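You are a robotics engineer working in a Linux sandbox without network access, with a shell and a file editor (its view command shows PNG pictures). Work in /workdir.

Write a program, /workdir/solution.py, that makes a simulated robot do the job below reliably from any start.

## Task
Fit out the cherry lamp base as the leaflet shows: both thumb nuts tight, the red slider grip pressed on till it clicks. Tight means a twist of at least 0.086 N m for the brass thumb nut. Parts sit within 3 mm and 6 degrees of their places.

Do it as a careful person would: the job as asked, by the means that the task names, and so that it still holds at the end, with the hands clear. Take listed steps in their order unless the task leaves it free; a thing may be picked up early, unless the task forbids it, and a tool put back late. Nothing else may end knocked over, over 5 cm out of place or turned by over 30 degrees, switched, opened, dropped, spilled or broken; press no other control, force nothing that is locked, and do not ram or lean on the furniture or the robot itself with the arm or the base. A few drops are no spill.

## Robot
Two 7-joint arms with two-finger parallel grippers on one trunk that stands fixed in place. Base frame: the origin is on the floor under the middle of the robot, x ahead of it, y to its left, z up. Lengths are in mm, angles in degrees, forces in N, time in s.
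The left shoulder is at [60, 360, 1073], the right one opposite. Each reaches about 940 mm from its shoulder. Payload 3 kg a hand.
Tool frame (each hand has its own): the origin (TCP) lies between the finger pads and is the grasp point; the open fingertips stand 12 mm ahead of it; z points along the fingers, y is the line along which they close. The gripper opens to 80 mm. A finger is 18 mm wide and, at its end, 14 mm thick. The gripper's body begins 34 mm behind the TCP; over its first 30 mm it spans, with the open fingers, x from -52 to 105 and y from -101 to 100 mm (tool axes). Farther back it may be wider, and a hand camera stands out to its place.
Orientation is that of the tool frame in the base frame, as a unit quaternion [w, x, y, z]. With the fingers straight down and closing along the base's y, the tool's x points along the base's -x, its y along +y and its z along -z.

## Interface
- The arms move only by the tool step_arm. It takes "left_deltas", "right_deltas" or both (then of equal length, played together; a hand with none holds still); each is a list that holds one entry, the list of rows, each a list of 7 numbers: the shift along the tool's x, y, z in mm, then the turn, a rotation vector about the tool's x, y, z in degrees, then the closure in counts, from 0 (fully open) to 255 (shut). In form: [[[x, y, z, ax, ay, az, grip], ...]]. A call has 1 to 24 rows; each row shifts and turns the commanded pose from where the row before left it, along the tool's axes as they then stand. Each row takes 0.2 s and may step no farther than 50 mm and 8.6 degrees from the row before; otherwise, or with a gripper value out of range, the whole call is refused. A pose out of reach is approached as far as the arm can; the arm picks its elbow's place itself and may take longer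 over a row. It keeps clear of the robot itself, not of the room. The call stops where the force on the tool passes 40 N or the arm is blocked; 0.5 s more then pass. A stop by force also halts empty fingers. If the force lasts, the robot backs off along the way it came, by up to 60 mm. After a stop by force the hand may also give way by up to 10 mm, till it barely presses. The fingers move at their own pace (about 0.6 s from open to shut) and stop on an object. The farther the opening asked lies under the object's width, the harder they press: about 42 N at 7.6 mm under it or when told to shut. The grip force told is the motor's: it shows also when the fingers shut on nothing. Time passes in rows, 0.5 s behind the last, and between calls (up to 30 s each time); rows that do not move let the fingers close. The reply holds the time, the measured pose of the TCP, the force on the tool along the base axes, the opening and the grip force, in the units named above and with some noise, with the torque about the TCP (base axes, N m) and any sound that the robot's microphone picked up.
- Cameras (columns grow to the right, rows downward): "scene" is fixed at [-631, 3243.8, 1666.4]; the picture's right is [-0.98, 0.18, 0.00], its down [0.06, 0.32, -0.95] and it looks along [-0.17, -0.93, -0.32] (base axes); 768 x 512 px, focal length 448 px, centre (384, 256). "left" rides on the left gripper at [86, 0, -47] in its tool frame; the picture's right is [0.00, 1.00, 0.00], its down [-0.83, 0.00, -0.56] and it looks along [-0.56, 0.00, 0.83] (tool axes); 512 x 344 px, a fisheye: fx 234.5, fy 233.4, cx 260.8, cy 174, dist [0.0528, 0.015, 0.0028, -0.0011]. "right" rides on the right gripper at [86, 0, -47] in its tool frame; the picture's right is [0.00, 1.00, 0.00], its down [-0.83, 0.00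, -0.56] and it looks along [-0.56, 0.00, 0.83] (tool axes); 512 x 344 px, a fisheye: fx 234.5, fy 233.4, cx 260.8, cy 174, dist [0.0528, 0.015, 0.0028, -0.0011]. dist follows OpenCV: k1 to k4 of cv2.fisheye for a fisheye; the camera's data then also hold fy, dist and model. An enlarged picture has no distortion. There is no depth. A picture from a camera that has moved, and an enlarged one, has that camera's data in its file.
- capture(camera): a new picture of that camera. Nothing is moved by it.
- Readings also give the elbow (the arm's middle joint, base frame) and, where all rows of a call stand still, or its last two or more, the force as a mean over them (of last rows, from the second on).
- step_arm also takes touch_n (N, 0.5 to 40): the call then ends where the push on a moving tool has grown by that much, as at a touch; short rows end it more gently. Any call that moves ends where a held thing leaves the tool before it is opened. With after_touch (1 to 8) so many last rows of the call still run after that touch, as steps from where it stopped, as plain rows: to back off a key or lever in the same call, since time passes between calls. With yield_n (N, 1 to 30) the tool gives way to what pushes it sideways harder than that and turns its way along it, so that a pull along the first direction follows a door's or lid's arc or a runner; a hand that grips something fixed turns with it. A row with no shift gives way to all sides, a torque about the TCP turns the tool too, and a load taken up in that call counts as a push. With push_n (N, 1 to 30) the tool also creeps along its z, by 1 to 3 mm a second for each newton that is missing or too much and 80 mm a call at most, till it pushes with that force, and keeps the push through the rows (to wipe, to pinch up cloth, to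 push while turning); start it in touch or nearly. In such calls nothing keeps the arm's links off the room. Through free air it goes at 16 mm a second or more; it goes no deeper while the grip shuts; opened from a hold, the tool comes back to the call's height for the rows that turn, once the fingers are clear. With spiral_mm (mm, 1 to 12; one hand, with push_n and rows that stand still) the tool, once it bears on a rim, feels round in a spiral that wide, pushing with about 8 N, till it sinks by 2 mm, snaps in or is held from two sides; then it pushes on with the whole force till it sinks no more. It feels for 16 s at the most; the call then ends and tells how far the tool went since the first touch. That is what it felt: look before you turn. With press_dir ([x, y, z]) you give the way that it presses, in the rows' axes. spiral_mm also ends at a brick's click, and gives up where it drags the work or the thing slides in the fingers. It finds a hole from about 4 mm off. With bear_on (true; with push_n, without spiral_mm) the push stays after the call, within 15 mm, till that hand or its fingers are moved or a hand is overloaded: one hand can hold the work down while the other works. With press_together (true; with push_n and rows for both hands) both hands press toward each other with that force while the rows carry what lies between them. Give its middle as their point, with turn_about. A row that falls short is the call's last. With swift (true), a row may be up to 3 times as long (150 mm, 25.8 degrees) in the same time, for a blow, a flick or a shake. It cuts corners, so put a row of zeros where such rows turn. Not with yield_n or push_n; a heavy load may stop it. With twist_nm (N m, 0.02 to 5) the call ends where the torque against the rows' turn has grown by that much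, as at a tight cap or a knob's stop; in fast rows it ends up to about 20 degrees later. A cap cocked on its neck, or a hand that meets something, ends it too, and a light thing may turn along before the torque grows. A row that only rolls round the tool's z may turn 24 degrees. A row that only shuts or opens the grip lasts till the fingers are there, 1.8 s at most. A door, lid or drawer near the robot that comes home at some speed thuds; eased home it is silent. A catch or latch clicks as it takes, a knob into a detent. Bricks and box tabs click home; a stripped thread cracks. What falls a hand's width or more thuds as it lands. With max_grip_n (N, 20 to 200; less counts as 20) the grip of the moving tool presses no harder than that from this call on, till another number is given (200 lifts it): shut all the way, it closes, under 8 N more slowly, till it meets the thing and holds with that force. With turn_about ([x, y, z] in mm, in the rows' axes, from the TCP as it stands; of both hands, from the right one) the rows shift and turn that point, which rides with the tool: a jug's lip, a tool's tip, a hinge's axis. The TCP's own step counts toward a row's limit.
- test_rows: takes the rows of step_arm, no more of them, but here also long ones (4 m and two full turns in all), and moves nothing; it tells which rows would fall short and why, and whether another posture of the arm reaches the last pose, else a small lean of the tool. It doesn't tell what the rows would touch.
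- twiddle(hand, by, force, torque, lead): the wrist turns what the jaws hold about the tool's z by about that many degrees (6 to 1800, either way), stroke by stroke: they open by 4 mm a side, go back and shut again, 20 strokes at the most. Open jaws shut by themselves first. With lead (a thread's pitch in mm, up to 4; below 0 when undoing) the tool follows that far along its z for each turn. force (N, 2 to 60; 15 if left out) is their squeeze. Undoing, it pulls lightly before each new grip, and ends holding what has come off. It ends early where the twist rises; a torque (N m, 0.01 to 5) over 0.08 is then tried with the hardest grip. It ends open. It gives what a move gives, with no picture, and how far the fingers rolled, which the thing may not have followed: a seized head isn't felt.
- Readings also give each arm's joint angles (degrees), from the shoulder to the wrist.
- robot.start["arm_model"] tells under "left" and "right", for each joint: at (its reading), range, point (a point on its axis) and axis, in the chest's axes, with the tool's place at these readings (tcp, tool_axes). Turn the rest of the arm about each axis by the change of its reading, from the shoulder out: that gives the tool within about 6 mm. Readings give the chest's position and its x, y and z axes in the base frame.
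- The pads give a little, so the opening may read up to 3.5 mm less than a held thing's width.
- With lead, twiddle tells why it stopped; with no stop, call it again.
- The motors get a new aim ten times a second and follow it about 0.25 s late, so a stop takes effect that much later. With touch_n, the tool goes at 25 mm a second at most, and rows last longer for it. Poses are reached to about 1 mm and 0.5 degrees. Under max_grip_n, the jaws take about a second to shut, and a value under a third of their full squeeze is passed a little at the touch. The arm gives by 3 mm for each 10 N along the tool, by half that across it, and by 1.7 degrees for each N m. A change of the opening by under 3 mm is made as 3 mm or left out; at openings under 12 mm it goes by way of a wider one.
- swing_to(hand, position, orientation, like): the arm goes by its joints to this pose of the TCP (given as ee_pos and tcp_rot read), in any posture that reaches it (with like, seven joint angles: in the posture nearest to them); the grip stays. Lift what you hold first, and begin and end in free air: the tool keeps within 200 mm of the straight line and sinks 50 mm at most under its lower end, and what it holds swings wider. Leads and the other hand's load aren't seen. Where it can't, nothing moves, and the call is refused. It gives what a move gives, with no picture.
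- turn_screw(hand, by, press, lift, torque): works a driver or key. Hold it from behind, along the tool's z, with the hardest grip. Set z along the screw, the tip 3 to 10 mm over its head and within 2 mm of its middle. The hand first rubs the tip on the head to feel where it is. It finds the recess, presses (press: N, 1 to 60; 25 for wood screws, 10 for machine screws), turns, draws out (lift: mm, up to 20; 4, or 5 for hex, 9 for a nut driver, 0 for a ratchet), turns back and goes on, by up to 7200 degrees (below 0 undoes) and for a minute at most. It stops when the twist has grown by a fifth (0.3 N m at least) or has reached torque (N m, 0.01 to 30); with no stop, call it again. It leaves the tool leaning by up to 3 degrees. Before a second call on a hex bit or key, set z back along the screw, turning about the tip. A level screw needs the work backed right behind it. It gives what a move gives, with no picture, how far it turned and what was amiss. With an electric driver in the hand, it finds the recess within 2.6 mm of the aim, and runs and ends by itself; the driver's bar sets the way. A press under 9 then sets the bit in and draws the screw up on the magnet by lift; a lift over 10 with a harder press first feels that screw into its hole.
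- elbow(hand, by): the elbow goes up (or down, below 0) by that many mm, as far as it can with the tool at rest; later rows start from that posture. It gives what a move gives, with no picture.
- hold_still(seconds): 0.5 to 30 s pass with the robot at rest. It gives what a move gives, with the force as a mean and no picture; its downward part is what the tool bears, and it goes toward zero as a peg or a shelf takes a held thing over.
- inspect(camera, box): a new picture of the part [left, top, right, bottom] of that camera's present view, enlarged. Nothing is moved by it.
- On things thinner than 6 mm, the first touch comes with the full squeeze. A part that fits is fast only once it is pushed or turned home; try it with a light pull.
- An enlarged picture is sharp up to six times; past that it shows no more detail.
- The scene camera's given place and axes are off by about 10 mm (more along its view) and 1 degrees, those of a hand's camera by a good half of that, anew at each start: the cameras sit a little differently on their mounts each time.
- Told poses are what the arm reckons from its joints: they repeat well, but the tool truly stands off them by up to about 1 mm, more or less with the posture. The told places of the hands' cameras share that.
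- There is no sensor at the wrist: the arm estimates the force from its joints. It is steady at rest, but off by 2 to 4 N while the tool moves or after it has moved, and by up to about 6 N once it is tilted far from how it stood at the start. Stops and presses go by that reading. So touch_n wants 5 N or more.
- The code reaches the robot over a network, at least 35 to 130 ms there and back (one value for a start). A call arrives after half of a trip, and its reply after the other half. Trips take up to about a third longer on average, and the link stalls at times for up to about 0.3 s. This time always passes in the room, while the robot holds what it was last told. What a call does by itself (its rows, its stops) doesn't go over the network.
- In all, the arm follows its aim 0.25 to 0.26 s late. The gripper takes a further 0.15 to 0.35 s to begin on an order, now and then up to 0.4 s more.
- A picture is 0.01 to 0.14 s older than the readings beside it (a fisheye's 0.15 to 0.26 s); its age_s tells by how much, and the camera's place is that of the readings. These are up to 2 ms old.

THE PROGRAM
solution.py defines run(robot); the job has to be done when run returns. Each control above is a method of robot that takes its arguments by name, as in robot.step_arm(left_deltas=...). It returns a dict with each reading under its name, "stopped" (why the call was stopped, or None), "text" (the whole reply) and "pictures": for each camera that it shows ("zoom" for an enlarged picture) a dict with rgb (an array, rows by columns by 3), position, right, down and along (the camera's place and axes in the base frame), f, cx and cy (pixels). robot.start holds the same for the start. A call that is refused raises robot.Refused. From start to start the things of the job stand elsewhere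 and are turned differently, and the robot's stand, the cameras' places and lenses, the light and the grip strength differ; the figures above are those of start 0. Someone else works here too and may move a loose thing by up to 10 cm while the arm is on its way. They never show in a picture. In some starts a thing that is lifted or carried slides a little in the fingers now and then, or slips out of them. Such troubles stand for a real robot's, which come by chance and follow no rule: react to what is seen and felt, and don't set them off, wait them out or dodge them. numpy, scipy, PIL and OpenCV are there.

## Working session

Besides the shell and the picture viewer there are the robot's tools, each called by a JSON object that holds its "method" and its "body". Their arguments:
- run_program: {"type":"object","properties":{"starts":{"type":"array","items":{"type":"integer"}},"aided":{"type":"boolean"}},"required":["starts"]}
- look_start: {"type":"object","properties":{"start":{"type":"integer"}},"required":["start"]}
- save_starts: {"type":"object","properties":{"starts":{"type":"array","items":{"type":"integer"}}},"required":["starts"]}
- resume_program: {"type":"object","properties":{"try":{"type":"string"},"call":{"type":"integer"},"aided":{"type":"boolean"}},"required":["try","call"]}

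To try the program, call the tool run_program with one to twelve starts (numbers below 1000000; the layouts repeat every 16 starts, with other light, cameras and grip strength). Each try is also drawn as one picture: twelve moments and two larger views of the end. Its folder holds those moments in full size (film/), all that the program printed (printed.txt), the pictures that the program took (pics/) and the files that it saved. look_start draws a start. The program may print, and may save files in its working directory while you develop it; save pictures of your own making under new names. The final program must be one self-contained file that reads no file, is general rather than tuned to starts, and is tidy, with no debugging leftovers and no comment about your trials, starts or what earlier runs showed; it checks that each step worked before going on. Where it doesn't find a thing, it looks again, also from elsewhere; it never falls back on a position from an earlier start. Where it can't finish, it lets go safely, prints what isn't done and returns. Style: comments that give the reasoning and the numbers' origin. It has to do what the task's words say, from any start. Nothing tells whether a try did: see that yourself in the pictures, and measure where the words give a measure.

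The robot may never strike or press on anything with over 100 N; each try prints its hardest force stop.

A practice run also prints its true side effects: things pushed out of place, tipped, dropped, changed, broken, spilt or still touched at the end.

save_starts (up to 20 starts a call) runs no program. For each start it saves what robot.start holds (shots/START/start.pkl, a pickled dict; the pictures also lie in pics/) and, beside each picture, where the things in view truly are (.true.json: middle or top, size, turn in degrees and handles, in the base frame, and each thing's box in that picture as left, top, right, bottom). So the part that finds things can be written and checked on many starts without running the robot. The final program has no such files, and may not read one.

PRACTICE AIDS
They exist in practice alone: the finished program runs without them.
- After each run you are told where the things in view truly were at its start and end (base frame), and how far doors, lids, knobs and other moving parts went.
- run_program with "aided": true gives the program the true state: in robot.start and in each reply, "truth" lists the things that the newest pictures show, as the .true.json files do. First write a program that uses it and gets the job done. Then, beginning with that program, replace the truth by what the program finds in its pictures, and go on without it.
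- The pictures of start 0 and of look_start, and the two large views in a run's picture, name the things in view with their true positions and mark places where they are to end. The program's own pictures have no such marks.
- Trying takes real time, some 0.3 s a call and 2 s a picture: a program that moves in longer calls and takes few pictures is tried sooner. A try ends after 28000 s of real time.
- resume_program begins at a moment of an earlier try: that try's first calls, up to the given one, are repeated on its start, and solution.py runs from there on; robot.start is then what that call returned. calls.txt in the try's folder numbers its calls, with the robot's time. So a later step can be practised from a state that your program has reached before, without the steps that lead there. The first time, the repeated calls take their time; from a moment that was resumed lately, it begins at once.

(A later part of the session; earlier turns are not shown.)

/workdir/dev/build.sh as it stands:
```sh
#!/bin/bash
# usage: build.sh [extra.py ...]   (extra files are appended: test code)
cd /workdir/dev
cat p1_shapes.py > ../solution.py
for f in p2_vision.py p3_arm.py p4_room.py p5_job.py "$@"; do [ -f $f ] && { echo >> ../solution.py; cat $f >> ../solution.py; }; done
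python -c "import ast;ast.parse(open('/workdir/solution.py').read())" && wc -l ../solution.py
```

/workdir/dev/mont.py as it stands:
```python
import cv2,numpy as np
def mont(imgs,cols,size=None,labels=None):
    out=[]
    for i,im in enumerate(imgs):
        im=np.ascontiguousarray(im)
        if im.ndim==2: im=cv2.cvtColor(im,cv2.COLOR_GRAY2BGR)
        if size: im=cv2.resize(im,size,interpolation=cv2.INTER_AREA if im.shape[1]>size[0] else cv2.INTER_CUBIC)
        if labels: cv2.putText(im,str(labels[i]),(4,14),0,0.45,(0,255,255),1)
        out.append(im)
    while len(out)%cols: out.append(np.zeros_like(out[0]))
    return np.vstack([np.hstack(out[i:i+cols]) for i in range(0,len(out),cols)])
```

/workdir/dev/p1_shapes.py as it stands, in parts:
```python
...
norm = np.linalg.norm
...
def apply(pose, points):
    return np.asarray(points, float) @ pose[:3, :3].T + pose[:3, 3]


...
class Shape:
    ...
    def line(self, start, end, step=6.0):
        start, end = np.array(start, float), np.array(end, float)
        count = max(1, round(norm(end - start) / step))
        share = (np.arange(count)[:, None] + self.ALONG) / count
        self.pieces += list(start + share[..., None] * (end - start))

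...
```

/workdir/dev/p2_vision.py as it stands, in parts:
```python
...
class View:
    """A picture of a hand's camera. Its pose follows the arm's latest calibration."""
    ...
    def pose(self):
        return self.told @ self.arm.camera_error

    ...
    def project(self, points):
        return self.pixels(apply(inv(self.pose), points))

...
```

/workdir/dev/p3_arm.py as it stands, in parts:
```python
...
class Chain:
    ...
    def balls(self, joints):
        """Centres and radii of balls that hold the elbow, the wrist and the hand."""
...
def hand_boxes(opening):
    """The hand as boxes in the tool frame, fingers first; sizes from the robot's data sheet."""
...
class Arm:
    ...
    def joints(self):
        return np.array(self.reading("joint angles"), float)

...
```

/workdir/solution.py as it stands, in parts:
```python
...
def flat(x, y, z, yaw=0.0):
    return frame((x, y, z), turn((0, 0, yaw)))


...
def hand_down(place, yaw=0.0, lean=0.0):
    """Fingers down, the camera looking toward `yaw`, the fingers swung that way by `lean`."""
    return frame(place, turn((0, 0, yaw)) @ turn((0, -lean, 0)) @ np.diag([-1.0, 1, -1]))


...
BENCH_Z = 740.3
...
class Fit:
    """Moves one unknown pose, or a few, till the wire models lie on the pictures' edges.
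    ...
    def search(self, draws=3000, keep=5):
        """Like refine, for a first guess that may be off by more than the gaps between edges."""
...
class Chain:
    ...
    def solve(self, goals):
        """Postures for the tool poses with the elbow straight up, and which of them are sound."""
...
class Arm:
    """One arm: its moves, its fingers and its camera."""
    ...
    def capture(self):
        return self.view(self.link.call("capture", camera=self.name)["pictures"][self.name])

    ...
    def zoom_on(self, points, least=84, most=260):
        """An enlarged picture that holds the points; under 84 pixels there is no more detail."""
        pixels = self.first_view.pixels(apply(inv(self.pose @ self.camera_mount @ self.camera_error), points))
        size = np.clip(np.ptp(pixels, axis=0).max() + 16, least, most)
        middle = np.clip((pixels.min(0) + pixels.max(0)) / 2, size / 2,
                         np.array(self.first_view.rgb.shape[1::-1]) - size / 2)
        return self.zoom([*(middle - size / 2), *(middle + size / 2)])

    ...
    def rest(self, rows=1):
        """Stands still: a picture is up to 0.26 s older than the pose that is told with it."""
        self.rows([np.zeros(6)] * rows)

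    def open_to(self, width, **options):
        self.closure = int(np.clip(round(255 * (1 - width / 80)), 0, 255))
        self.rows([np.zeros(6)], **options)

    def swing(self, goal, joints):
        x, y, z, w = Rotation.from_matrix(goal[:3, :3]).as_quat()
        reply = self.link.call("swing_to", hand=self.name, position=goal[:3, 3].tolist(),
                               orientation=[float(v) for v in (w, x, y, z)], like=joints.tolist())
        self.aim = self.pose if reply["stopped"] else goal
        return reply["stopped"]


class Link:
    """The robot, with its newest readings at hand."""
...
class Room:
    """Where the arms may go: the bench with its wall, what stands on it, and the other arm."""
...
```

{"method": "run_program", "body": {"starts": [1,2,3,4,5,6,7,8], "aided": true}}

```text
start 1: the program ran to its end; ended at 23 s after 29 calls; force stops 0; side effects: none; picture: runs/012_start1/film.png
truly, at the start (base frame, mm): cherry lamp base middle [785.0, -172.0, 785.0], turned -99.0 degrees; pocket liner middle [630.0, -115.0, 753.0], turned -169.0 degrees; dimmer module middle [790.0, 17.0, 760.0], turned -2.0 degrees; dimmer insert middle [632.0, 72.0, 745.0], turned -55.0 degrees; stepped switch plate middle [792.0, -412.0, 756.0], turned 0.0 degrees; pierced dome middle [561.0, -325.0, 758.0], turned -21.0 degrees; brass thumb nut middle [623.0, -442.0, 745.0], turned 168.0 degrees; brass thumb nut middle [696.0, -431.0, 745.0], turned 127.0 degrees; slider grip middle [642.0, -260.0, 746.0], turned 43.0 degrees; small buffing block middle [587.0, 200.0, 758.0], turned -84.0 degrees; dusting brush middle [662.0, 160.0, 775.0], turned -90.0 degrees; filler wax stick middle [652.0, 220.0, 771.0], turned -90.0 degrees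; sealed polish flask middle [712.0, 215.0, 776.0], turned -90.0 degrees; sealed wax pot middle [787.0, 210.0, 757.0], turned -90.0 degrees
truly, at the end (base frame, mm): cherry lamp base middle [785.0, -172.0, 785.0], turned -99.0 degrees; pocket liner middle [630.0, -115.0, 753.0], turned -169.0 degrees; dimmer module middle [790.0, 17.0, 760.0], turned -2.0 degrees; dimmer insert middle [632.0, 72.0, 745.0], turned -55.0 degrees; stepped switch plate middle [792.0, -412.0, 756.0], turned 0.0 degrees; pierced dome middle [561.0, -325.0, 758.0], turned -21.0 degrees; brass thumb nut middle [623.0, -442.0, 745.0], turned 168.0 degrees; brass thumb nut middle [696.0, -431.0, 745.0], turned 127.0 degrees; slider grip middle [642.0, -260.0, 746.0], turned 43.0 degrees; filler wax stick middle [652.0, 220.0, 771.0], turned -90.0 degrees; sealed polish flask middle [712.0, 215.0, 776.0], turned -90.0 degrees; dusting brush middle [662.0, 160.0, 775.0], turned -90.0 degrees; small buffing block middle [587.0, 200.0, 758.0], turned -84.0 degrees; sealed wax pot middle [787.0, 210.0, 757.0], turned -90.0 degrees; care caddy middle [711.0, 375.0, 755.0], turned -90.0 degrees; leaflet middle [1021.0, 460.0, 873.0], turned -90.0 degrees

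start 2: the program ran to its end; ended at 22 s after 29 calls; force stops 0; side effects: none; picture: runs/012_start2/film.png
truly, at the start (base frame, mm): cherry lamp base middle [811.0, -231.0, 785.0], turned -83.0 degrees; pocket liner middle [844.0, 46.0, 753.0], turned 101.0 degrees; dimmer module middle [623.0, 6.0, 760.0], turned 74.0 degrees; dimmer insert middle [589.0, -130.0, 745.0], turned -35.0 degrees; stepped switch plate middle [792.0, -462.0, 756.0], turned 0.0 degrees; pierced dome middle [568.0, -324.0, 758.0], turned 24.0 degrees; brass thumb nut middle [639.0, -194.0, 745.0], turned 15.0 degrees; brass thumb nut middle [656.0, -454.0, 745.0], turned -132.0 degrees; slider grip middle [625.0, -496.0, 746.0], turned 99.0 degrees; small buffing block middle [587.0, 150.0, 758.0], turned -84.0 degrees; dusting brush middle [662.0, 110.0, 775.0], turned -90.0 degrees; filler wax stick middle [652.0, 170.0, 771.0], turned -90.0 degrees; sealed polish flask middle [712.0, 165.0, 776.0], turned -90.0 degrees; sealed wax pot middle [787.0, 160.0, 757.0], turned -90.0 degrees; care caddy middle [711.0, 325.0, 755.0], turned -90.0 degrees
truly, at the end (base frame, mm): cherry lamp base middle [811.0, -231.0, 785.0], turned -83.0 degrees; pocket liner middle [844.0, 46.0, 753.0], turned 101.0 degrees; dimmer module middle [623.0, 6.0, 760.0], turned 74.0 degrees; dimmer insert middle [589.0, -130.0, 745.0], turned -35.0 degrees; stepped switch plate middle [792.0, -462.0, 756.0], turned 0.0 degrees; pierced dome middle [568.0, -324.0, 758.0], turned 24.0 degrees; brass thumb nut middle [639.0, -194.0, 745.0], turned 15.0 degrees; brass thumb nut middle [656.0, -454.0, 745.0], turned -132.0 degrees; slider grip middle [625.0, -496.0, 746.0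], turned 99.0 degrees; filler wax stick middle [652.0, 170.0, 771.0], turned -90.0 degrees; sealed polish flask middle [712.0, 165.0, 776.0], turned -90.0 degrees; dusting brush middle [662.0, 110.0, 775.0], turned -90.0 degrees; small buffing block middle [587.0, 150.0, 758.0], turned -84.0 degrees; sealed wax pot middle [787.0, 160.0, 757.0], turned -90.0 degrees; care caddy middle [711.0, 325.0, 755.0], turned -90.0 degrees; leaflet middle [1021.0, 410.0, 873.0], turned -90.0 degrees

start 3: the program ran to its end; ended at 22 s after 29 calls; force stops 0; side effects: none; picture: runs/012_start3/film.png
truly, at the start (base frame, mm): cherry lamp base middle [781.0, -204.0, 785.0], turned -94.0 degrees; pocket liner middle [794.0, 49.0, 753.0], turned -131.0 degrees; dimmer module middle [595.0, 8.0, 760.0], turned 175.0 degrees; dimmer insert middle [535.0, -186.0, 745.0], turned 96.0 degrees; stepped switch plate middle [793.0, -416.0, 756.0], turned 0.0 degrees; pierced dome middle [605.0, -309.0, 758.0], turned -127.0 degrees; brass thumb nut middle [865.0, 19.0, 745.0], turned 180.0 degrees; brass thumb nut middle [644.0, -76.0, 745.0], turned -41.0 degrees; slider grip middle [724.0, 146.0, 746.0], turned 41.0 degrees; dusting brush middle [662.0, 160.0, 775.0], turned -90.0 degrees; small buffing block middle [587.0, 200.0, 758.0], turned -84.0 degrees; filler wax stick middle [652.0, 220.0, 771.0], turned -90.0 degrees; sealed polish flask middle [712.0, 215.0, 776.0], turned -90.0 degrees; sealed wax pot middle [787.0, 210.0, 757.0], turned -90.0 degrees; care caddy middle [711.0, 375.0, 755.0], turned -90.0 degrees
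truly, at the end (base frame, mm): cherry lamp base middle [781.0, -204.0, 785.0], turned -94.0 degrees; pocket liner middle [794.0, 49.0, 753.0], turned -131.0 degrees; dimmer module middle [595.0, 8.0, 760.0], turned 175.0 degrees; dimmer insert middle [535.0, -186.0, 745.0], turned 96.0 degrees; stepped switch plate middle [793.0, -416.0, 756.0], turned 0.0 degrees; pierced dome middle [605.0, -309.0, 758.0], turned -127.0 degrees; brass thumb nut middle [865.0, 19.0, 745.0], turned 180.0 degrees; brass thumb nut middle [644.0, -76.0, 745.0], turned -41.0 degrees; slider grip middle [724.0, 146.0, 746.0], turned 41.0 degrees; filler wax stick middle [652.0, 220.0, 771.0], turned -90.0 degrees; sealed polish flask middle [712.0, 215.0, 776.0], turned -90.0 degrees; dusting brush middle [662.0, 160.0, 775.0], turned -90.0 degrees; small buffing block middle [587.0, 200.0, 758.0], turned -84.0 degrees; sealed wax pot middle [787.0, 210.0, 757.0], turned -90.0 degrees; care caddy middle [711.0, 375.0, 755.0], turned -90.0 degrees; leaflet middle [1021.0, 460.0, 873.0], turned -90.0 degrees

start 4: the program ran to its end; ended at 20 s after 29 calls; force stops 0; side effects: none; picture: runs/012_start4/film.png
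truly, at the start (base frame, mm): cherry lamp base middle [771.0, -186.0, 785.0], turned -103.0 degrees; pocket liner middle [824.0, 137.0, 753.0], turned -16.0 degrees; dimmer module middle [719.0, 8.0, 760.0], turned -6.0 degrees; dimmer insert middle [607.0, -73.0, 745.0], turned -116.0 degrees; stepped switch plate middle [792.0, -412.0, 756.0], turned 0.0 degrees; pierced dome middle [670.0, -417.0, 758.0], turned -154.0 degrees; brass thumb nut middle [575.0, -204.0, 745.0], turned 10.0 degrees; brass thumb nut middle [876.0, -423.0, 745.0], turned 148.0 degrees; slider grip middle [611.0, 12.0, 746.0], turned 75.0 degrees; small buffing block middle [587.0, 200.0, 758.0], turned -84.0 degrees; dusting brush middle [662.0, 160.0, 775.0], turned -90.0 degrees; filler wax stick middle [652.0, 220.0, 771.0], turned -90.0 degrees; sealed polish flask middle [712.0, 215.0, 776.0], turned -90.0 degrees; sealed wax pot middle [787.0, 210.0, 757.0], turned -90.0 degrees
truly, at the end (base frame, mm): cherry lamp base middle [771.0, -186.0, 785.0], turned -103.0 degrees; pocket liner middle [824.0, 137.0, 753.0], turned -16.0 degrees; dimmer module middle [719.0, 8.0, 760.0], turned -6.0 degrees; dimmer insert middle [607.0, -73.0, 745.0], turned -116.0 degrees; stepped switch plate middle [792.0, -412.0, 756.0], turned 0.0 degrees; pierced dome middle [670.0, -417.0, 758.0], turned -154.0 degrees; brass thumb nut middle [575.0, -204.0, 745.0], turned 10.0 degrees; brass thumb nut middle [876.0, -423.0, 745.0], turned 148.0 degrees; slider grip middle [611.0, 12.0, 746.0], turned 75.0 degrees; filler wax stick middle [652.0, 220.0, 771.0], turned -90.0 degrees; sealed polish flask middle [712.0, 215.0, 776.0], turned -90.0 degrees; dusting brush middle [662.0, 160.0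, 775.0], turned -90.0 degrees; small buffing block middle [587.0, 200.0, 758.0], turned -84.0 degrees; sealed wax pot middle [787.0, 210.0, 757.0], turned -90.0 degrees; care caddy middle [711.0, 375.0, 755.0], turned -90.0 degrees; leaflet middle [1021.0, 460.0, 873.0], turned -90.0 degrees

start 5: the program ran to its end; ended at 22 s after 29 calls; force stops 0; side effects: none; picture: runs/012_start5/film.png
truly, at the start (base frame, mm): cherry lamp base middle [841.0, -190.0, 785.0], turned -92.0 degrees; pocket liner middle [794.0, 37.0, 753.0], turned 43.0 degrees; dimmer module middle [672.0, -20.0, 760.0], turned -29.0 degrees; dimmer insert middle [683.0, -118.0, 745.0], turned -134.0 degrees; stepped switch plate middle [842.0, -412.0, 756.0], turned 0.0 degrees; pierced dome middle [695.0, -432.0, 758.0], turned 160.0 degrees; brass thumb nut middle [635.0, -190.0, 745.0], turned 18.0 degrees; brass thumb nut middle [658.0, -312.0, 745.0], turned -138.0 degrees; slider grip middle [722.0, -206.0, 746.0], turned -102.0 degrees; dusting brush middle [712.0, 160.0, 775.0], turned -90.0 degrees; small buffing block middle [637.0, 200.0, 758.0], turned -84.0 degrees; filler wax stick middle [702.0, 220.0, 771.0], turned -90.0 degrees; sealed polish flask middle [762.0, 215.0, 776.0], turned -90.0 degrees; sealed wax pot middle [837.0, 210.0, 757.0], turned -90.0 degrees
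truly, at the end (base frame, mm): cherry lamp base middle [841.0, -190.0, 785.0], turned -92.0 degrees; pocket liner middle [794.0, 37.0, 753.0], turned 43.0 degrees; dimmer module middle [672.0, -20.0, 760.0], turned -29.0 degrees; dimmer insert middle [683.0, -118.0, 745.0], turned -134.0 degrees; stepped switch plate middle [842.0, -412.0, 756.0], turned 0.0 degrees; pierced dome middle [695.0, -432.0, 758.0], turned 160.0 degrees; brass thumb nut middle [635.0, -190.0, 745.0], turned 18.0 degrees; brass thumb nut middle [658.0, -312.0, 745.0], turned -138.0 degrees; slider grip middle [722.0, -206.0, 746.0], turned -102.0 degrees; filler wax stick middle [702.0, 220.0, 771.0], turned -90.0 degrees; sealed polish flask middle [762.0, 215.0, 776.0], turned -90.0 degrees; dusting brush middle [712.0, 160.0, 775.0], turned -90.0 degrees; small buffing block middle [637.0, 200.0, 758.0], turned -84.0 degrees; sealed wax pot middle [837.0, 210.0, 757.0], turned -90.0 degrees; care caddy middle [761.0, 375.0, 755.0], turned -90.0 degrees; leaflet middle [1071.0, 460.0, 873.0], turned -90.0 degrees

start 6: the program ran to its end; ended at 21 s after 29 calls; force stops 0; side effects: none; picture: runs/012_start6/film.png
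truly, at the start (base frame, mm): cherry lamp base middle [735.0, -233.0, 785.0], turned -95.0 degrees; pocket liner middle [858.0, -22.0, 753.0], turned -151.0 degrees; dimmer module middle [782.0, 59.0, 760.0], turned -172.0 degrees; dimmer insert middle [622.0, -33.0, 745.0], turned 10.0 degrees; stepped switch plate middle [792.0, -462.0, 756.0], turned 0.0 degrees; pierced dome middle [596.0, -170.0, 758.0], turned -156.0 degrees; brass thumb nut middle [587.0, -387.0, 745.0], turned -111.0 degrees; brass thumb nut middle [612.0, -428.0, 745.0], turned -47.0 degrees; slider grip middle [703.0, -25.0, 746.0], turned 55.0 degrees; small buffing block middle [587.0, 150.0, 758.0], turned -84.0 degrees; dusting brush middle [662.0, 110.0, 775.0], turned -90.0 degrees; filler wax stick middle [652.0, 170.0, 771.0], turned -90.0 degrees; sealed polish flask middle [712.0, 165.0, 776.0], turned -90.0 degrees; sealed wax pot middle [787.0, 160.0, 757.0], turned -90.0 degrees; care caddy middle [711.0, 325.0, 755.0], turned -90.0 degrees
truly, at the end (base frame, mm): cherry lamp base middle [735.0, -233.0, 785.0], turned -95.0 degrees; pocket liner middle [858.0, -22.0, 753.0], turned -151.0 degrees; dimmer module middle [782.0, 59.0, 760.0], turned -172.0 degrees; dimmer insert middle [622.0, -33.0, 745.0], turned 10.0 degrees; stepped switch plate middle [792.0, -462.0, 756.0], turned 0.0 degrees; pierced dome middle [596.0, -170.0, 758.0], turned -156.0 degrees; brass thumb nut middle [587.0, -387.0, 745.0], turned -111.0 degrees; brass thumb nut middle [612.0, -428.0, 745.0], turned -47.0 degrees; slider grip middle [703.0, -25.0, 746.0], turned 55.0 degrees; filler wax stick middle [652.0, 170.0, 771.0], turned -90.0 degrees; sealed polish flask middle [712.0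, 165.0, 776.0], turned -90.0 degrees; dusting brush middle [662.0, 110.0, 775.0], turned -90.0 degrees; small buffing block middle [587.0, 150.0, 758.0], turned -84.0 degrees; sealed wax pot middle [787.0, 160.0, 757.0], turned -90.0 degrees; care caddy middle [711.0, 325.0, 755.0], turned -90.0 degrees; leaflet middle [1021.0, 410.0, 873.0], turned -90.0 degrees

start 7: the program ran to its end; ended at 22 s after 29 calls; force stops 0; side effects: none; picture: runs/012_start7/film.png
truly, at the start (base frame, mm): cherry lamp base middle [746.0, -162.0, 785.0], turned -92.0 degrees; pocket liner middle [584.0, -29.0, 753.0], turned -168.0 degrees; dimmer module middle [810.0, 84.0, 760.0], turned -97.0 degrees; dimmer insert middle [659.0, -461.0, 745.0], turned 41.0 degrees; stepped switch plate middle [792.0, -409.0, 756.0], turned 6.0 degrees; pierced dome middle [589.0, -234.0, 758.0], turned -33.0 degrees; brass thumb nut middle [751.0, 6.0, 745.0], turned 87.0 degrees; brass thumb nut middle [675.0, -399.0, 745.0], turned -67.0 degrees; slider grip middle [566.0, -91.0, 746.0], turned -141.0 degrees; dusting brush middle [662.0, 160.0, 775.0], turned -90.0 degrees; filler wax stick middle [652.0, 220.0, 771.0], turned -90.0 degrees; sealed polish flask middle [712.0, 215.0, 776.0], turned -90.0 degrees; small buffing block middle [587.0, 200.0, 758.0], turned -84.0 degrees; sealed wax pot middle [787.0, 210.0, 757.0], turned -90.0 degrees; care caddy middle [711.0, 375.0, 755.0], turned -90.0 degrees
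truly, at the end (base frame, mm): cherry lamp base middle [746.0, -162.0, 785.0], turned -92.0 degrees; pocket liner middle [584.0, -29.0, 753.0], turned -168.0 degrees; dimmer module middle [810.0, 84.0, 760.0], turned -97.0 degrees; dimmer insert middle [659.0, -461.0, 745.0], turned 41.0 degrees; stepped switch plate middle [792.0, -409.0, 756.0], turned 6.0 degrees; pierced dome middle [589.0, -234.0, 758.0], turned -33.0 degrees; brass thumb nut middle [751.0, 6.0, 745.0], turned 87.0 degrees; brass thumb nut middle [675.0, -399.0, 745.0], turned -67.0 degrees; slider grip middle [566.0, -91.0, 746.0], turned -141.0 degrees; filler wax stick middle [652.0, 220.0, 771.0], turned -90.0 degrees; sealed polish flask middle [712.0, 215.0, 776.0], turned -90.0 degrees; dusting brush middle [662.0, 160.0, 775.0], turned -90.0 degrees; small buffing block middle [587.0, 200.0, 758.0], turned -84.0 degrees; sealed wax pot middle [787.0, 210.0, 757.0], turned -90.0 degrees; care caddy middle [711.0, 375.0, 755.0], turned -90.0 degrees; leaflet middle [1021.0, 460.0, 873.0], turned -90.0 degrees

start 8: the program ran to its end; ended at 22 s after 29 calls; force stops 0; side effects: none; picture: runs/012_start8/film.png
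truly, at the start (base frame, mm): cherry lamp base middle [803.0, -196.0, 785.0], turned -91.0 degrees; pocket liner middle [824.0, 60.0, 753.0], turned -65.0 degrees; dimmer module middle [716.0, 73.0, 760.0], turned -17.0 degrees; dimmer insert middle [603.0, 54.0, 745.0], turned -3.0 degrees; stepped switch plate middle [792.0, -412.0, 756.0], turned 0.0 degrees; pierced dome middle [589.0, -227.0, 758.0], turned -58.0 degrees; brass thumb nut middle [597.0, -287.0, 745.0], turned 169.0 degrees; brass thumb nut middle [636.0, -66.0, 745.0], turned -149.0 degrees; slider grip middle [675.0, -132.0, 746.0], turned 52.0 degrees; dusting brush middle [662.0, 160.0, 775.0], turned -90.0 degrees; small buffing block middle [587.0, 200.0, 758.0], turned -84.0 degrees; filler wax stick middle [652.0, 220.0, 771.0], turned -90.0 degrees; sealed polish flask middle [712.0, 215.0, 776.0], turned -90.0 degrees; sealed wax pot middle [787.0, 210.0, 757.0], turned -90.0 degrees; care caddy middle [711.0, 375.0, 755.0], turned -90.0 degrees
truly, at the end (base frame, mm): cherry lamp base middle [803.0, -196.0, 785.0], turned -91.0 degrees; pocket liner middle [824.0, 60.0, 753.0], turned -65.0 degrees; dimmer module middle [716.0, 73.0, 760.0], turned -17.0 degrees; dimmer insert middle [603.0, 54.0, 745.0], turned -3.0 degrees; stepped switch plate middle [792.0, -412.0, 756.0], turned 0.0 degrees; pierced dome middle [589.0, -227.0, 758.0], turned -58.0 degrees; brass thumb nut middle [597.0, -287.0, 745.0], turned 169.0 degrees; brass thumb nut middle [636.0, -66.0, 745.0], turned -149.0 degrees; slider grip middle [675.0, -132.0, 746.0], turned 52.0 degrees; filler wax stick middle [652.0, 220.0, 771.0], turned -90.0 degrees; sealed polish flask middle [712.0, 215.0, 776.0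], turned -90.0 degrees; dusting brush middle [662.0, 160.0, 775.0], turned -90.0 degrees; small buffing block middle [587.0, 200.0, 758.0], turned -84.0 degrees; sealed wax pot middle [787.0, 210.0, 757.0], turned -90.0 degrees; care caddy middle [711.0, 375.0, 755.0], turned -90.0 degrees; leaflet middle [1021.0, 460.0, 873.0], turned -90.0 degrees
```

{"method": "run_program", "body": {"starts": [9,10,11,12,13,14,15], "aided": true}}

```text
start 9: the program ran to its end; ended at 23 s after 29 calls; force stops 0; side effects: none; picture: runs/013_start9/film.png
truly, at the start (base frame, mm): cherry lamp base middle [763.0, -189.0, 785.0], turned -89.0 degrees; pocket liner middle [858.0, 10.0, 753.0], turned 128.0 degrees; dimmer module middle [663.0, 14.0, 760.0], turned -28.0 degrees; dimmer insert middle [593.0, -112.0, 745.0], turned 132.0 degrees; stepped switch plate middle [790.0, -411.0, 756.0], turned -1.0 degrees; pierced dome middle [644.0, -379.0, 758.0], turned -75.0 degrees; brass thumb nut middle [595.0, -262.0, 745.0], turned 98.0 degrees; slider grip middle [788.0, 44.0, 746.0], turned -162.0 degrees; small buffing block middle [587.0, 200.0, 758.0], turned -84.0 degrees; dusting brush middle [662.0, 160.0, 775.0], turned -90.0 degrees; filler wax stick middle [652.0, 220.0, 771.0], turned -90.0 degrees; sealed polish flask middle [712.0, 215.0, 776.0], turned -90.0 degrees; sealed wax pot middle [787.0, 210.0, 757.0], turned -90.0 degrees; care caddy middle [711.0, 375.0, 755.0], turned -90.0 degrees
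truly, at the end (base frame, mm): cherry lamp base middle [763.0, -189.0, 785.0], turned -89.0 degrees; pocket liner middle [858.0, 10.0, 753.0], turned 128.0 degrees; dimmer module middle [663.0, 14.0, 760.0], turned -28.0 degrees; dimmer insert middle [593.0, -112.0, 745.0], turned 132.0 degrees; stepped switch plate middle [790.0, -411.0, 756.0], turned -1.0 degrees; pierced dome middle [644.0, -379.0, 758.0], turned -75.0 degrees; brass thumb nut middle [880.0, -236.0, 745.0], turned -65.0 degrees; brass thumb nut middle [595.0, -262.0, 745.0], turned 98.0 degrees; slider grip middle [788.0, 44.0, 746.0], turned -162.0 degrees; filler wax stick middle [652.0, 220.0, 771.0], turned -90.0 degrees; sealed polish flask middle [712.0, 215.0, 776.0], turned -90.0 degrees; dusting brush middle [662.0, 160.0, 775.0], turned -90.0 degrees; small buffing block middle [587.0, 200.0, 758.0], turned -84.0 degrees; sealed wax pot middle [787.0, 210.0, 757.0], turned -90.0 degrees; care caddy middle [711.0, 375.0, 755.0], turned -90.0 degrees; leaflet middle [1021.0, 460.0, 873.0], turned -90.0 degrees

start 10: the program ran to its end; ended at 21 s after 29 calls; force stops 0; side effects: none; picture: runs/013_start10/film.png
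truly, at the start (base frame, mm): cherry lamp base middle [803.0, -171.0, 785.0], turned -94.0 degrees; pocket liner middle [870.0, 133.0, 753.0], turned -44.0 degrees; dimmer module middle [747.0, 68.0, 760.0], turned 59.0 degrees; dimmer insert middle [635.0, -120.0, 745.0], turned -101.0 degrees; stepped switch plate middle [842.0, -412.0, 756.0], turned 0.0 degrees; pierced dome middle [579.0, -228.0, 758.0], turned 96.0 degrees; brass thumb nut middle [636.0, -48.0, 745.0], turned 174.0 degrees; brass thumb nut middle [739.0, -369.0, 745.0], turned 144.0 degrees; slider grip middle [635.0, -303.0, 746.0], turned 128.0 degrees; small buffing block middle [637.0, 200.0, 758.0], turned -84.0 degrees; dusting brush middle [712.0, 160.0, 775.0], turned -90.0 degrees
truly, at the end (base frame, mm): cherry lamp base middle [803.0, -171.0, 785.0], turned -94.0 degrees; pocket liner middle [870.0, 133.0, 753.0], turned -44.0 degrees; dimmer module middle [747.0, 68.0, 760.0], turned 59.0 degrees; dimmer insert middle [635.0, -120.0, 745.0], turned -101.0 degrees; stepped switch plate middle [842.0, -412.0, 756.0], turned 0.0 degrees; pierced dome middle [579.0, -228.0, 758.0], turned 96.0 degrees; brass thumb nut middle [636.0, -48.0, 745.0], turned 174.0 degrees; brass thumb nut middle [739.0, -369.0, 745.0], turned 144.0 degrees; slider grip middle [635.0, -303.0, 746.0], turned 128.0 degrees; filler wax stick middle [702.0, 220.0, 771.0], turned -90.0 degrees; sealed polish flask middle [762.0, 215.0, 776.0], turned -90.0 degrees; dusting brush middle [712.0, 160.0, 775.0], turned -90.0 degrees; small buffing block middle [637.0, 200.0, 758.0], turned -84.0 degrees; sealed wax pot middle [837.0, 210.0, 757.0], turned -90.0 degrees; care caddy middle [761.0, 375.0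, 755.0], turned -90.0 degrees; leaflet middle [1071.0, 460.0, 873.0], turned -90.0 degrees

start 11: the program ran to its end; ended at 23 s after 29 calls; force stops 0; side effects: none; picture: runs/013_start11/film.png
truly, at the start (base frame, mm): cherry lamp base middle [772.0, -190.0, 785.0], turned -90.0 degrees; pocket liner middle [761.0, 131.0, 753.0], turned 176.0 degrees; dimmer module middle [771.0, 15.0, 760.0], turned -143.0 degrees; dimmer insert middle [880.0, 117.0, 745.0], turned -66.0 degrees; stepped switch plate middle [792.0, -412.0, 756.0], turned 0.0 degrees; pierced dome middle [613.0, -343.0, 758.0], turned -161.0 degrees; brass thumb nut middle [602.0, -178.0, 745.0], turned 70.0 degrees; slider grip middle [636.0, -253.0, 746.0], turned -78.0 degrees; small buffing block middle [587.0, 200.0, 758.0], turned -84.0 degrees; dusting brush middle [662.0, 160.0, 775.0], turned -90.0 degrees; filler wax stick middle [652.0, 220.0, 771.0], turned -90.0 degrees; sealed polish flask middle [712.0, 215.0, 776.0], turned -90.0 degrees; sealed wax pot middle [787.0, 210.0, 757.0], turned -90.0 degrees
truly, at the end (base frame, mm): cherry lamp base middle [772.0, -190.0, 785.0], turned -90.0 degrees; pocket liner middle [761.0, 131.0, 753.0], turned 176.0 degrees; dimmer module middle [771.0, 15.0, 760.0], turned -143.0 degrees; dimmer insert middle [880.0, 117.0, 745.0], turned -66.0 degrees; stepped switch plate middle [792.0, -412.0, 756.0], turned 0.0 degrees; pierced dome middle [613.0, -343.0, 758.0], turned -161.0 degrees; brass thumb nut middle [602.0, -178.0, 745.0], turned 70.0 degrees; slider grip middle [636.0, -253.0, 746.0], turned -78.0 degrees; filler wax stick middle [652.0, 220.0, 771.0], turned -90.0 degrees; sealed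 polish flask middle [712.0, 215.0, 776.0], turned -90.0 degrees; dusting brush middle [662.0, 160.0, 775.0], turned -90.0 degrees; small buffing block middle [587.0, 200.0, 758.0], turned -84.0 degrees; sealed wax pot middle [787.0, 210.0, 757.0], turned -90.0 degrees; care caddy middle [711.0, 375.0, 755.0], turned -90.0 degrees; leaflet middle [1021.0, 460.0, 873.0], turned -90.0 degrees

start 12: the program ran to its end; ended at 22 s after 29 calls; force stops 0; side effects: none; picture: runs/013_start12/film.png
truly, at the start (base frame, mm): cherry lamp base middle [750.0, -203.0, 785.0], turned -84.0 degrees; pocket liner middle [714.0, 90.0, 753.0], turned 65.0 degrees; dimmer module middle [591.0, 68.0, 760.0], turned 79.0 degrees; dimmer insert middle [879.0, 103.0, 745.0], turned 126.0 degrees; stepped switch plate middle [791.0, -415.0, 756.0], turned -4.0 degrees; pierced dome middle [585.0, -275.0, 758.0], turned 42.0 degrees; brass thumb nut middle [589.0, -19.0, 745.0], turned 100.0 degrees; brass thumb nut middle [754.0, -484.0, 745.0], turned -73.0 degrees; slider grip middle [850.0, -32.0, 746.0], turned 84.0 degrees
truly, at the end (base frame, mm): cherry lamp base middle [750.0, -203.0, 785.0], turned -84.0 degrees; pocket liner middle [714.0, 90.0, 753.0], turned 65.0 degrees; dimmer module middle [591.0, 68.0, 760.0], turned 79.0 degrees; dimmer insert middle [879.0, 103.0, 745.0], turned 126.0 degrees; stepped switch plate middle [791.0, -415.0, 756.0], turned -4.0 degrees; pierced dome middle [585.0, -275.0, 758.0], turned 42.0 degrees; brass thumb nut middle [589.0, -19.0, 745.0], turned 100.0 degrees; brass thumb nut middle [754.0, -484.0, 745.0], turned -73.0 degrees; slider grip middle [850.0, -32.0, 746.0], turned 84.0 degrees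; filler wax stick middle [652.0, 220.0, 771.0], turned -90.0 degrees; sealed polish flask middle [712.0, 215.0, 776.0], turned -90.0 degrees; dusting brush middle [662.0, 160.0, 775.0], turned -90.0 degrees; small buffing block middle [587.0, 200.0, 758.0], turned -84.0 degrees; sealed wax pot middle [787.0, 210.0, 757.0], turned -90.0 degrees; care caddy middle [711.0, 375.0, 755.0], turned -90.0 degrees; leaflet middle [1021.0, 460.0, 873.0], turned -90.0 degrees

start 13: the program ran to its end; ended at 19 s after 28 calls; force stops 0; side effects: none; picture: runs/013_start13/film.png
truly, at the start (base frame, mm): cherry lamp base middle [757.0, 320.0, 785.0], turned -43.0 degrees; pocket liner middle [506.0, 294.0, 753.0], turned -18.0 degrees; dimmer module middle [554.0, 472.0, 760.0], turned -85.0 degrees; dimmer insert middle [427.0, 398.0, 745.0], turned -119.0 degrees; stepped switch plate middle [922.0, 198.0, 756.0], turned 45.0 degrees; pierced dome middle [838.0, 48.0, 758.0], turned -150.0 degrees; brass thumb nut middle [733.0, 163.0, 745.0], turned -168.0 degrees; brass thumb nut middle [768.0, 114.0, 745.0], turned 43.0 degrees; slider grip middle [661.0, 119.0, 746.0], turned -11.0 degrees; dusting brush middle [426.0, 511.0, 775.0], turned -45.0 degrees; filler wax stick middle [376.0, 546.0, 771.0], turned -45.0 degrees; sealed polish flask middle [422.0, 585.0, 776.0], turned -45.0 degrees; small buffing block middle [344.0, 486.0, 758.0], turned -39.0 degrees; sealed wax pot middle [479.0, 634.0, 757.0], turned -45.0 degrees; leaflet middle [833.0, 543.0, 873.0], turned -44.0 degrees
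truly, at the end (base frame, mm): cherry lamp base middle [757.0, 320.0, 785.0], turned -43.0 degrees; pocket liner middle [506.0, 294.0, 753.0], turned -18.0 degrees; dimmer module middle [554.0, 472.0, 760.0], turned -85.0 degrees; dimmer insert middle [427.0, 398.0, 745.0], turned -119.0 degrees; stepped switch plate middle [922.0, 198.0, 756.0], turned 45.0 degrees; pierced dome middle [838.0, 48.0, 758.0], turned -150.0 degrees; brass thumb nut middle [733.0, 163.0, 745.0], turned -168.0 degrees; brass thumb nut middle [768.0, 114.0, 745.0], turned 43.0 degrees; slider grip middle [661.0, 119.0, 746.0], turned -11.0 degrees; filler wax stick middle [376.0, 546.0, 771.0], turned -45.0 degrees; sealed polish flask middle [422.0, 585.0, 776.0], turned -45.0 degrees; dusting brush middle [426.0, 511.0, 775.0], turned -45.0 degrees; small buffing block middle [344.0, 486.0, 758.0], turned -39.0 degrees; sealed wax pot middle [479.0, 634.0, 757.0], turned -45.0 degrees; care caddy middle [308.0, 697.0, 755.0], turned -45.0 degrees; leaflet middle [467.0, 976.0, 873.0], turned -45.0 degrees

start 14: the program ran to its end; ended at 21 s after 29 calls; force stops 0; side effects: none; picture: runs/013_start14/film.png
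truly, at the start (base frame, mm): cherry lamp base middle [751.0, -193.0, 785.0], turned -85.0 degrees; pocket liner middle [821.0, 13.0, 753.0], turned 2.0 degrees; dimmer module middle [722.0, 67.0, 760.0], turned -75.0 degrees; dimmer insert middle [574.0, -2.0, 745.0], turned -84.0 degrees; stepped switch plate middle [792.0, -415.0, 756.0], turned 6.0 degrees; pierced dome middle [575.0, -212.0, 758.0], turned -176.0 degrees; brass thumb nut middle [764.0, -371.0, 745.0], turned 84.0 degrees; brass thumb nut middle [649.0, -507.0, 745.0], turned -170.0 degrees; slider grip middle [664.0, -413.0, 746.0], turned 104.0 degrees; dusting brush middle [662.0, 160.0, 775.0], turned -90.0 degrees; filler wax stick middle [652.0, 220.0, 771.0], turned -90.0 degrees; sealed polish flask middle [712.0, 215.0, 776.0], turned -90.0 degrees; small buffing block middle [587.0, 200.0, 758.0], turned -84.0 degrees; sealed wax pot middle [787.0, 210.0, 757.0], turned -90.0 degrees; care caddy middle [711.0, 375.0, 755.0], turned -90.0 degrees
truly, at the end (base frame, mm): cherry lamp base middle [751.0, -193.0, 785.0], turned -85.0 degrees; pocket liner middle [821.0, 13.0, 753.0], turned 2.0 degrees; dimmer module middle [722.0, 67.0, 760.0], turned -75.0 degrees; dimmer insert middle [574.0, -2.0, 745.0], turned -84.0 degrees; stepped switch plate middle [792.0, -415.0, 756.0], turned 6.0 degrees; pierced dome middle [575.0, -212.0, 758.0], turned -176.0 degrees; brass thumb nut middle [764.0, -371.0, 745.0], turned 84.0 degrees; brass thumb nut middle [649.0, -507.0, 745.0], turned -170.0 degrees; slider grip middle [664.0, -413.0, 746.0], turned 104.0 degrees; filler wax stick middle [652.0, 220.0, 771.0], turned -90.0 degrees; sealed polish flask middle [712.0, 215.0,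 776.0], turned -90.0 degrees; dusting brush middle [662.0, 160.0, 775.0], turned -90.0 degrees; small buffing block middle [587.0, 200.0, 758.0], turned -84.0 degrees; sealed wax pot middle [787.0, 210.0, 757.0], turned -90.0 degrees; care caddy middle [711.0, 375.0, 755.0], turned -90.0 degrees

start 15: the program ran to its end; ended at 22 s after 29 calls; force stops 0; side effects: none; picture: runs/013_start15/film.png
truly, at the start (base frame, mm): cherry lamp base middle [772.0, -163.0, 785.0], turned -90.0 degrees; pocket liner middle [719.0, 83.0, 753.0], turned -172.0 degrees; dimmer module middle [603.0, 86.0, 760.0], turned -168.0 degrees; dimmer insert middle [586.0, -177.0, 745.0], turned 46.0 degrees; stepped switch plate middle [792.0, -412.0, 756.0], turned 0.0 degrees; pierced dome middle [607.0, -321.0, 758.0], turned 137.0 degrees; slider grip middle [658.0, -122.0, 746.0], turned -74.0 degrees; small buffing block middle [587.0, 200.0, 758.0], turned -84.0 degrees; dusting brush middle [662.0, 160.0, 775.0], turned -90.0 degrees; filler wax stick middle [652.0, 220.0, 771.0], turned -90.0 degrees; sealed polish flask middle [712.0, 215.0, 776.0], turned -90.0 degrees
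truly, at the end (base frame, mm): cherry lamp base middle [772.0, -163.0, 785.0], turned -90.0 degrees; pocket liner middle [719.0, 83.0, 753.0], turned -172.0 degrees; dimmer module middle [603.0, 86.0, 760.0], turned -168.0 degrees; dimmer insert middle [586.0, -177.0, 745.0], turned 46.0 degrees; stepped switch plate middle [792.0, -412.0, 756.0], turned 0.0 degrees; pierced dome middle [607.0, -321.0, 758.0], turned 137.0 degrees; brass thumb nut middle [897.0, -281.0, 745.0], turned -118.0 degrees; brass thumb nut middle [888.0, -224.0, 745.0], turned -96.0 degrees; slider grip middle [658.0, -122.0, 746.0], turned -74.0 degrees; filler wax stick middle [652.0, 220.0, 771.0], turned -90.0 degrees; sealed polish flask middle [712.0, 215.0, 776.0], turned -90.0 degrees; dusting brush middle [662.0, 160.0, 775.0], turned -90.0 degrees; small buffing block middle [587.0, 200.0, 758.0], turned -84.0 degrees; sealed wax pot middle [787.0, 210.0, 757.0], turned -90.0 degrees; care caddy middle [711.0, 375.0, 755.0], turned -90.0 degrees; leaflet middle [1021.0, 460.0, 873.0], turned -90.0 degrees
```

```bash
cd /workdir/dev; mkdir -p data; cp ../runs/011_start0/scan.pkl data/scan0.pkl; for s in 1 2 3 4 5 6 7 8; do cp ../runs/012_start$s/scan.pkl data/scan$s.pkl; done; for s in 9 10 11 12 13 14 15; do cp ../runs/013_start$s/scan.pkl data/scan$s.pkl; done
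python - <<'E'
import pickle,cv2
from mont import *
ims=[];lab=[]
for s in (9,11,15):
    st,out,tr=pickle.load(open(f'data/scan{s}.pkl','rb'))
    print(s,[t['centre'] for t in tr if 'nut' in t['name']],[(t['centre'],t['yaw'],t['size']) for t in tr if 'leaf' in t['name']])
    for i in (0,2,4):
        ims.append(out[i][2]['rgb'][::-1,::-1,::-1][:300]); lab.append(f'{s}/{i}')
cv2.imwrite('v.png',mont(ims,3,None,lab))
E
```

```text
9 [[595.0, -262.0, 745.0], [880.0, -236.0, 745.0]] [([1021.0, -190.0, 873.0], -90.0, [420.0, 193.0, 265.0]), ([1021.0, 460.0, 873.0], -90.0, [420.0, 193.0, 265.0])]
11 [[602.0, -178.0, 745.0], [885.0, -322.0, 745.0]] [([1011.0, -201.0, 873.0], -90.0, [420.0, 193.0, 265.0]), ([1021.0, 460.0, 873.0], -90.0, [420.0, 193.0, 265.0])]
15 [[897.0, -281.0, 745.0], [888.0, -224.0, 745.0]] [([1028.0, -202.0, 873.0], -88.0, [420.0, 193.0, 265.0]), ([1021.0, 460.0, 873.0], -90.0, [420.0, 193.0, 265.0])]
```

View /workdir/dev/v.png

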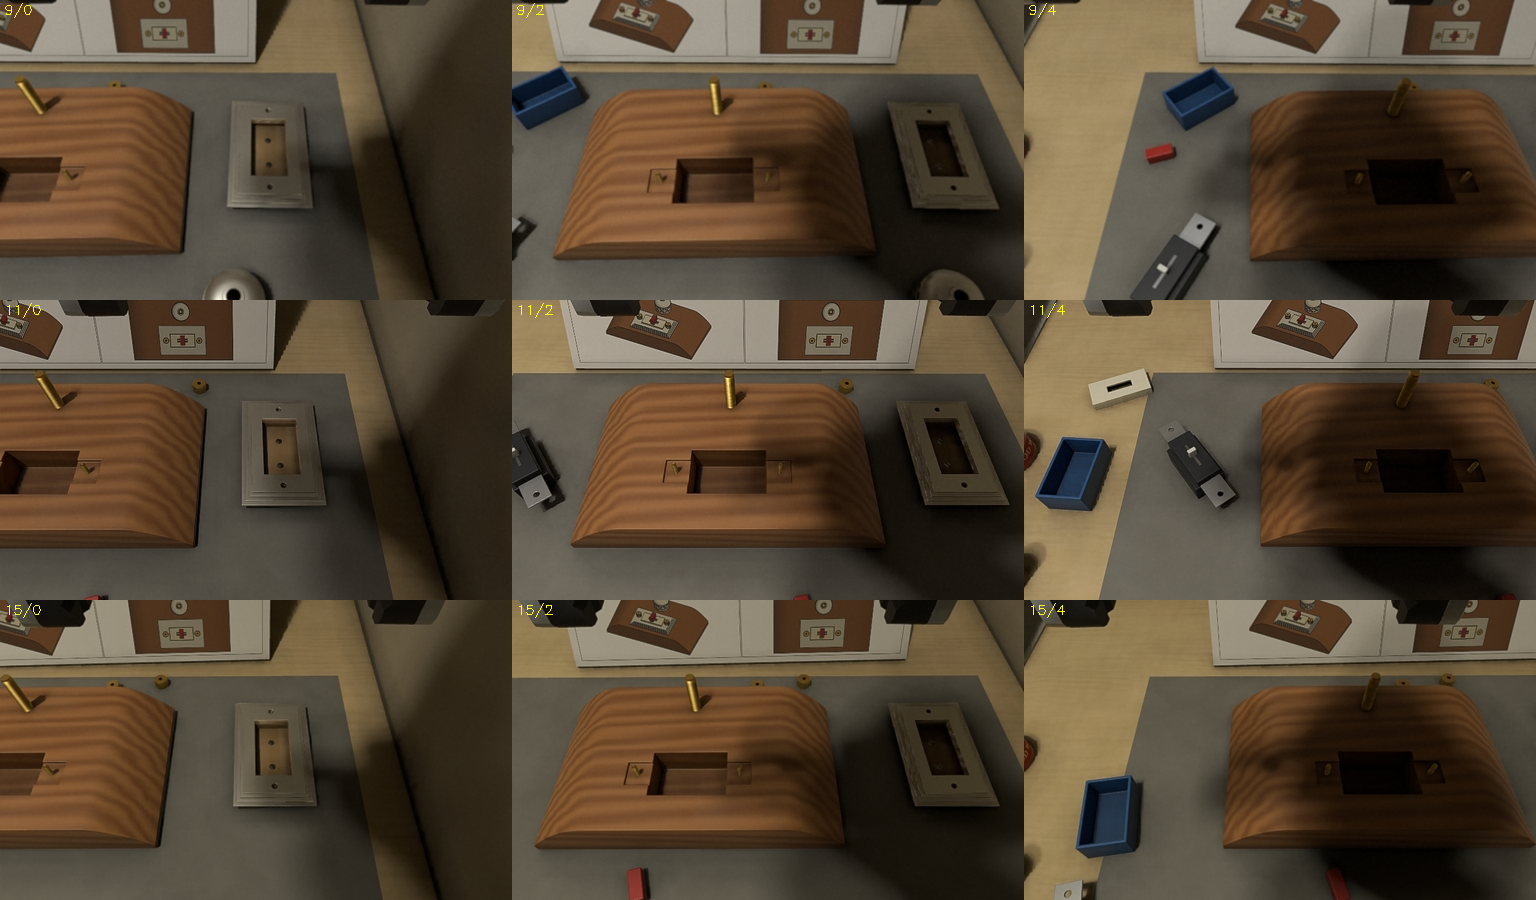

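```bash
cd /workdir/dev; cat > x_hand.py <<'E'
import pickle
def run(robot):
    link=Link(robot); arms=L,R=[Arm(link,n) for n in('left','right')]
    for a in arms:
        f=Fit([],[],camera=[4,4,4,.6,.6,.6],finger_views=[a.first_view]); f.search()
    room=Room(arms,flat(722,-208,BENCH_Z))
    out=[]
    def go(a,g):
        j,s=a.chain.solve([g]); print(j.round(),s); a.swing(g,j[0])
    def snap(a,pts,name):
        z=a.zoom_on(np.array(pts,float),most=340); out.append((name,a.name,z.data,a.camera_error,{k:v for k,v in link.last.items() if k!='pictures'}))
    go(R,hand_down((520,-360,1000),0))
    go(L,hand_down((520,150,1100),-90,40))
    for yaw,op in ((0,80),(90,80),(180,24),(-90,24)):
        go(R,hand_down((520,-360,1000),yaw)); R.open_to(op); L.rest()
        snap(L,[(400,-360,980),(640,-360,1160)],f'hand{yaw}')
    go(R,hand_down((520,-360,1000),0))
    snap(L,[(0,-360,980),(640,-360,1460)],'arm')
    go(R,hand_down((420,-200,900),0))
    go(L,hand_down((560,-100,1420),-150,-10)); L.rest()
    snap(L,[(250,-100,1200),(500,-400,1100)],'top')
    z=L.capture(); out.append(('topfish','left',z.data,L.camera_error,{k:v for k,v in link.last.items() if k!='pictures'}))
    pickle.dump((robot.start,out),open('hand.pkl','wb'))
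E
./build.sh x_hand.py; python - <<'E'
import pickle,time
exec(open('/workdir/solution.py').read())
np.set_printoptions(suppress=True,linewidth=170,precision=1)
class R: pass
r=R(); r.start=pickle.load(open(f'../shots/0/start.pkl','rb')); link=Link(r)
L,R=[Arm(link,n) for n in('left','right')]
print(L.chain.solve([hand_down((520,150,1100),-90,40),hand_down((560,-100,1420),-150,-10),hand_down((560,0,1400),-150,0),hand_down((500,50,1400),-120,0)]))
E
```

```text
849 ../solution.py
(array([[  13.7,  -12.1,    0. ,  133.4,   47.3,   58.2, -102.2],
       [  48.8,  130.8,    0. ,   32. , -162.6,  158.6,  104. ],
       [  35.8,   81.5,    0. ,   32. ,   -0.3,  188.4, -114.5],
       [  35.2,   10.3,    0. ,   54.6,   -0. ,  115.1,  -84.9]]), array([ True, False, False,  True]))
```

```bash
cd /workdir/dev; sed -i 's/hand_down((560,-100,1420),-150,-10)/hand_down((500,50,1400),-120,0)/' x_hand.py; ./build.sh x_hand.py
```

```text
849 ../solution.py
```

{"method": "run_program", "body": {"starts": [12], "aided": true}}

```text
start 12: the program ran to its end; ended at 34 s after 25 calls; force stops 0; side effects: none; picture: runs/014_start12/film.png
truly, at the start (base frame, mm): cherry lamp base middle [750.0, -203.0, 785.0], turned -84.0 degrees; pocket liner middle [714.0, 90.0, 753.0], turned 65.0 degrees; dimmer module middle [591.0, 68.0, 760.0], turned 79.0 degrees; dimmer insert middle [879.0, 103.0, 745.0], turned 126.0 degrees; stepped switch plate middle [791.0, -415.0, 756.0], turned -4.0 degrees; pierced dome middle [585.0, -275.0, 758.0], turned 42.0 degrees; brass thumb nut middle [589.0, -19.0, 745.0], turned 100.0 degrees; brass thumb nut middle [754.0, -484.0, 745.0], turned -73.0 degrees; slider grip middle [850.0, -32.0, 746.0], turned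 84.0 degrees
truly, at the end (base frame, mm): cherry lamp base middle [750.0, -203.0, 785.0], turned -84.0 degrees; pocket liner middle [714.0, 90.0, 753.0], turned 65.0 degrees; dimmer module middle [591.0, 68.0, 760.0], turned 79.0 degrees; dimmer insert middle [879.0, 103.0, 745.0], turned 126.0 degrees; stepped switch plate middle [791.0, -415.0, 756.0], turned -4.0 degrees; pierced dome middle [585.0, -275.0, 758.0], turned 42.0 degrees; brass thumb nut middle [589.0, -19.0, 745.0], turned 100.0 degrees; brass thumb nut middle [754.0, -484.0, 745.0], turned -73.0 degrees; slider grip middle [850.0, -32.0, 746.0], turned 84.0 degrees
[[ -0. -10.   0. 141.  -0.  49.   0.]] [ True]
[[  14.  -12.    0.  133.   47.   58. -102.]] [ True]
[[ -0. -10.   0. 141.  -0.  49.   0.]] [ True]
[[ -0. -10.   0. 141.  -0.  49. -90.]] [ True]
[[  -0.  -10.    0.  141.   -0.   49. -180.]] [ True]
[[ -0. -10.   0. 141.  -0.  49.  90.]] [ True]
[[ -0. -10.   0. 141.  -0.  49.   0.]] [ True]
[[ 24.  -7.   0. 157.  -0.  30.  24.]] [ True]
[[ 35.  10.   0.  55.   0. 115. -85.]] [ True]
```

```bash
cd /workdir/dev; cp ../runs/014_start12/hand.pkl data/; cat > t_hand.py <<'E'
import pickle,itertools
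from mont import *
exec(open('p1_shapes.py').read()+open('p2_vision.py').read()+open('p3_arm.py').read())
st,out=pickle.load(open('data/hand.pkl','rb'))
class R: pass
r=R(); r.start=st; link=Link(r); L,Rr=[Arm(link,n) for n in('left','right')]
ims=[]
for name,an,d,err,rd in out:
    L.camera_error=err; link.last=rd; v=View(d,L,80); T=Rr.pose; k=2
    im=cv2.resize((255*(d['rgb'][...,::-1]/255)**0.6).astype(np.uint8),None,fx=k,fy=k,interpolation=cv2.INTER_CUBIC)
    if name.startswith('hand'):
      for lo,hi in hand_boxes(Rr.opening):
        c=np.array(list(itertools.product(*zip(lo,hi)))); p=(v.project(apply(T,c))+.5)*k
        for i in range(8):
            for j in (1,2,4):
                if i<i^j: cv2.line(im,tuple(p[i].astype(int)),tuple(p[i^j].astype(int)),(0,255,0),1)
    else:
        c,rad=Rr.chain.balls(Rr.joints[None])
        for cc,rr in zip(c[0],rad):
            p=(v.project(cc[None])[0]+.5)*k; dd=norm(cc-v.pose[:3,3]); cv2.circle(im,tuple(p.astype(int)),int(rr/dd*d['f']*k),(0,255,0),1)
    ims.append(im[::-1,::-1])
cv2.imwrite('v.png',mont(ims[:4],2,(800,800))); cv2.imwrite('v2.png',mont(ims[4:6],2,(800,800)))
E
python t_hand.py
```

```text
(no output)
```

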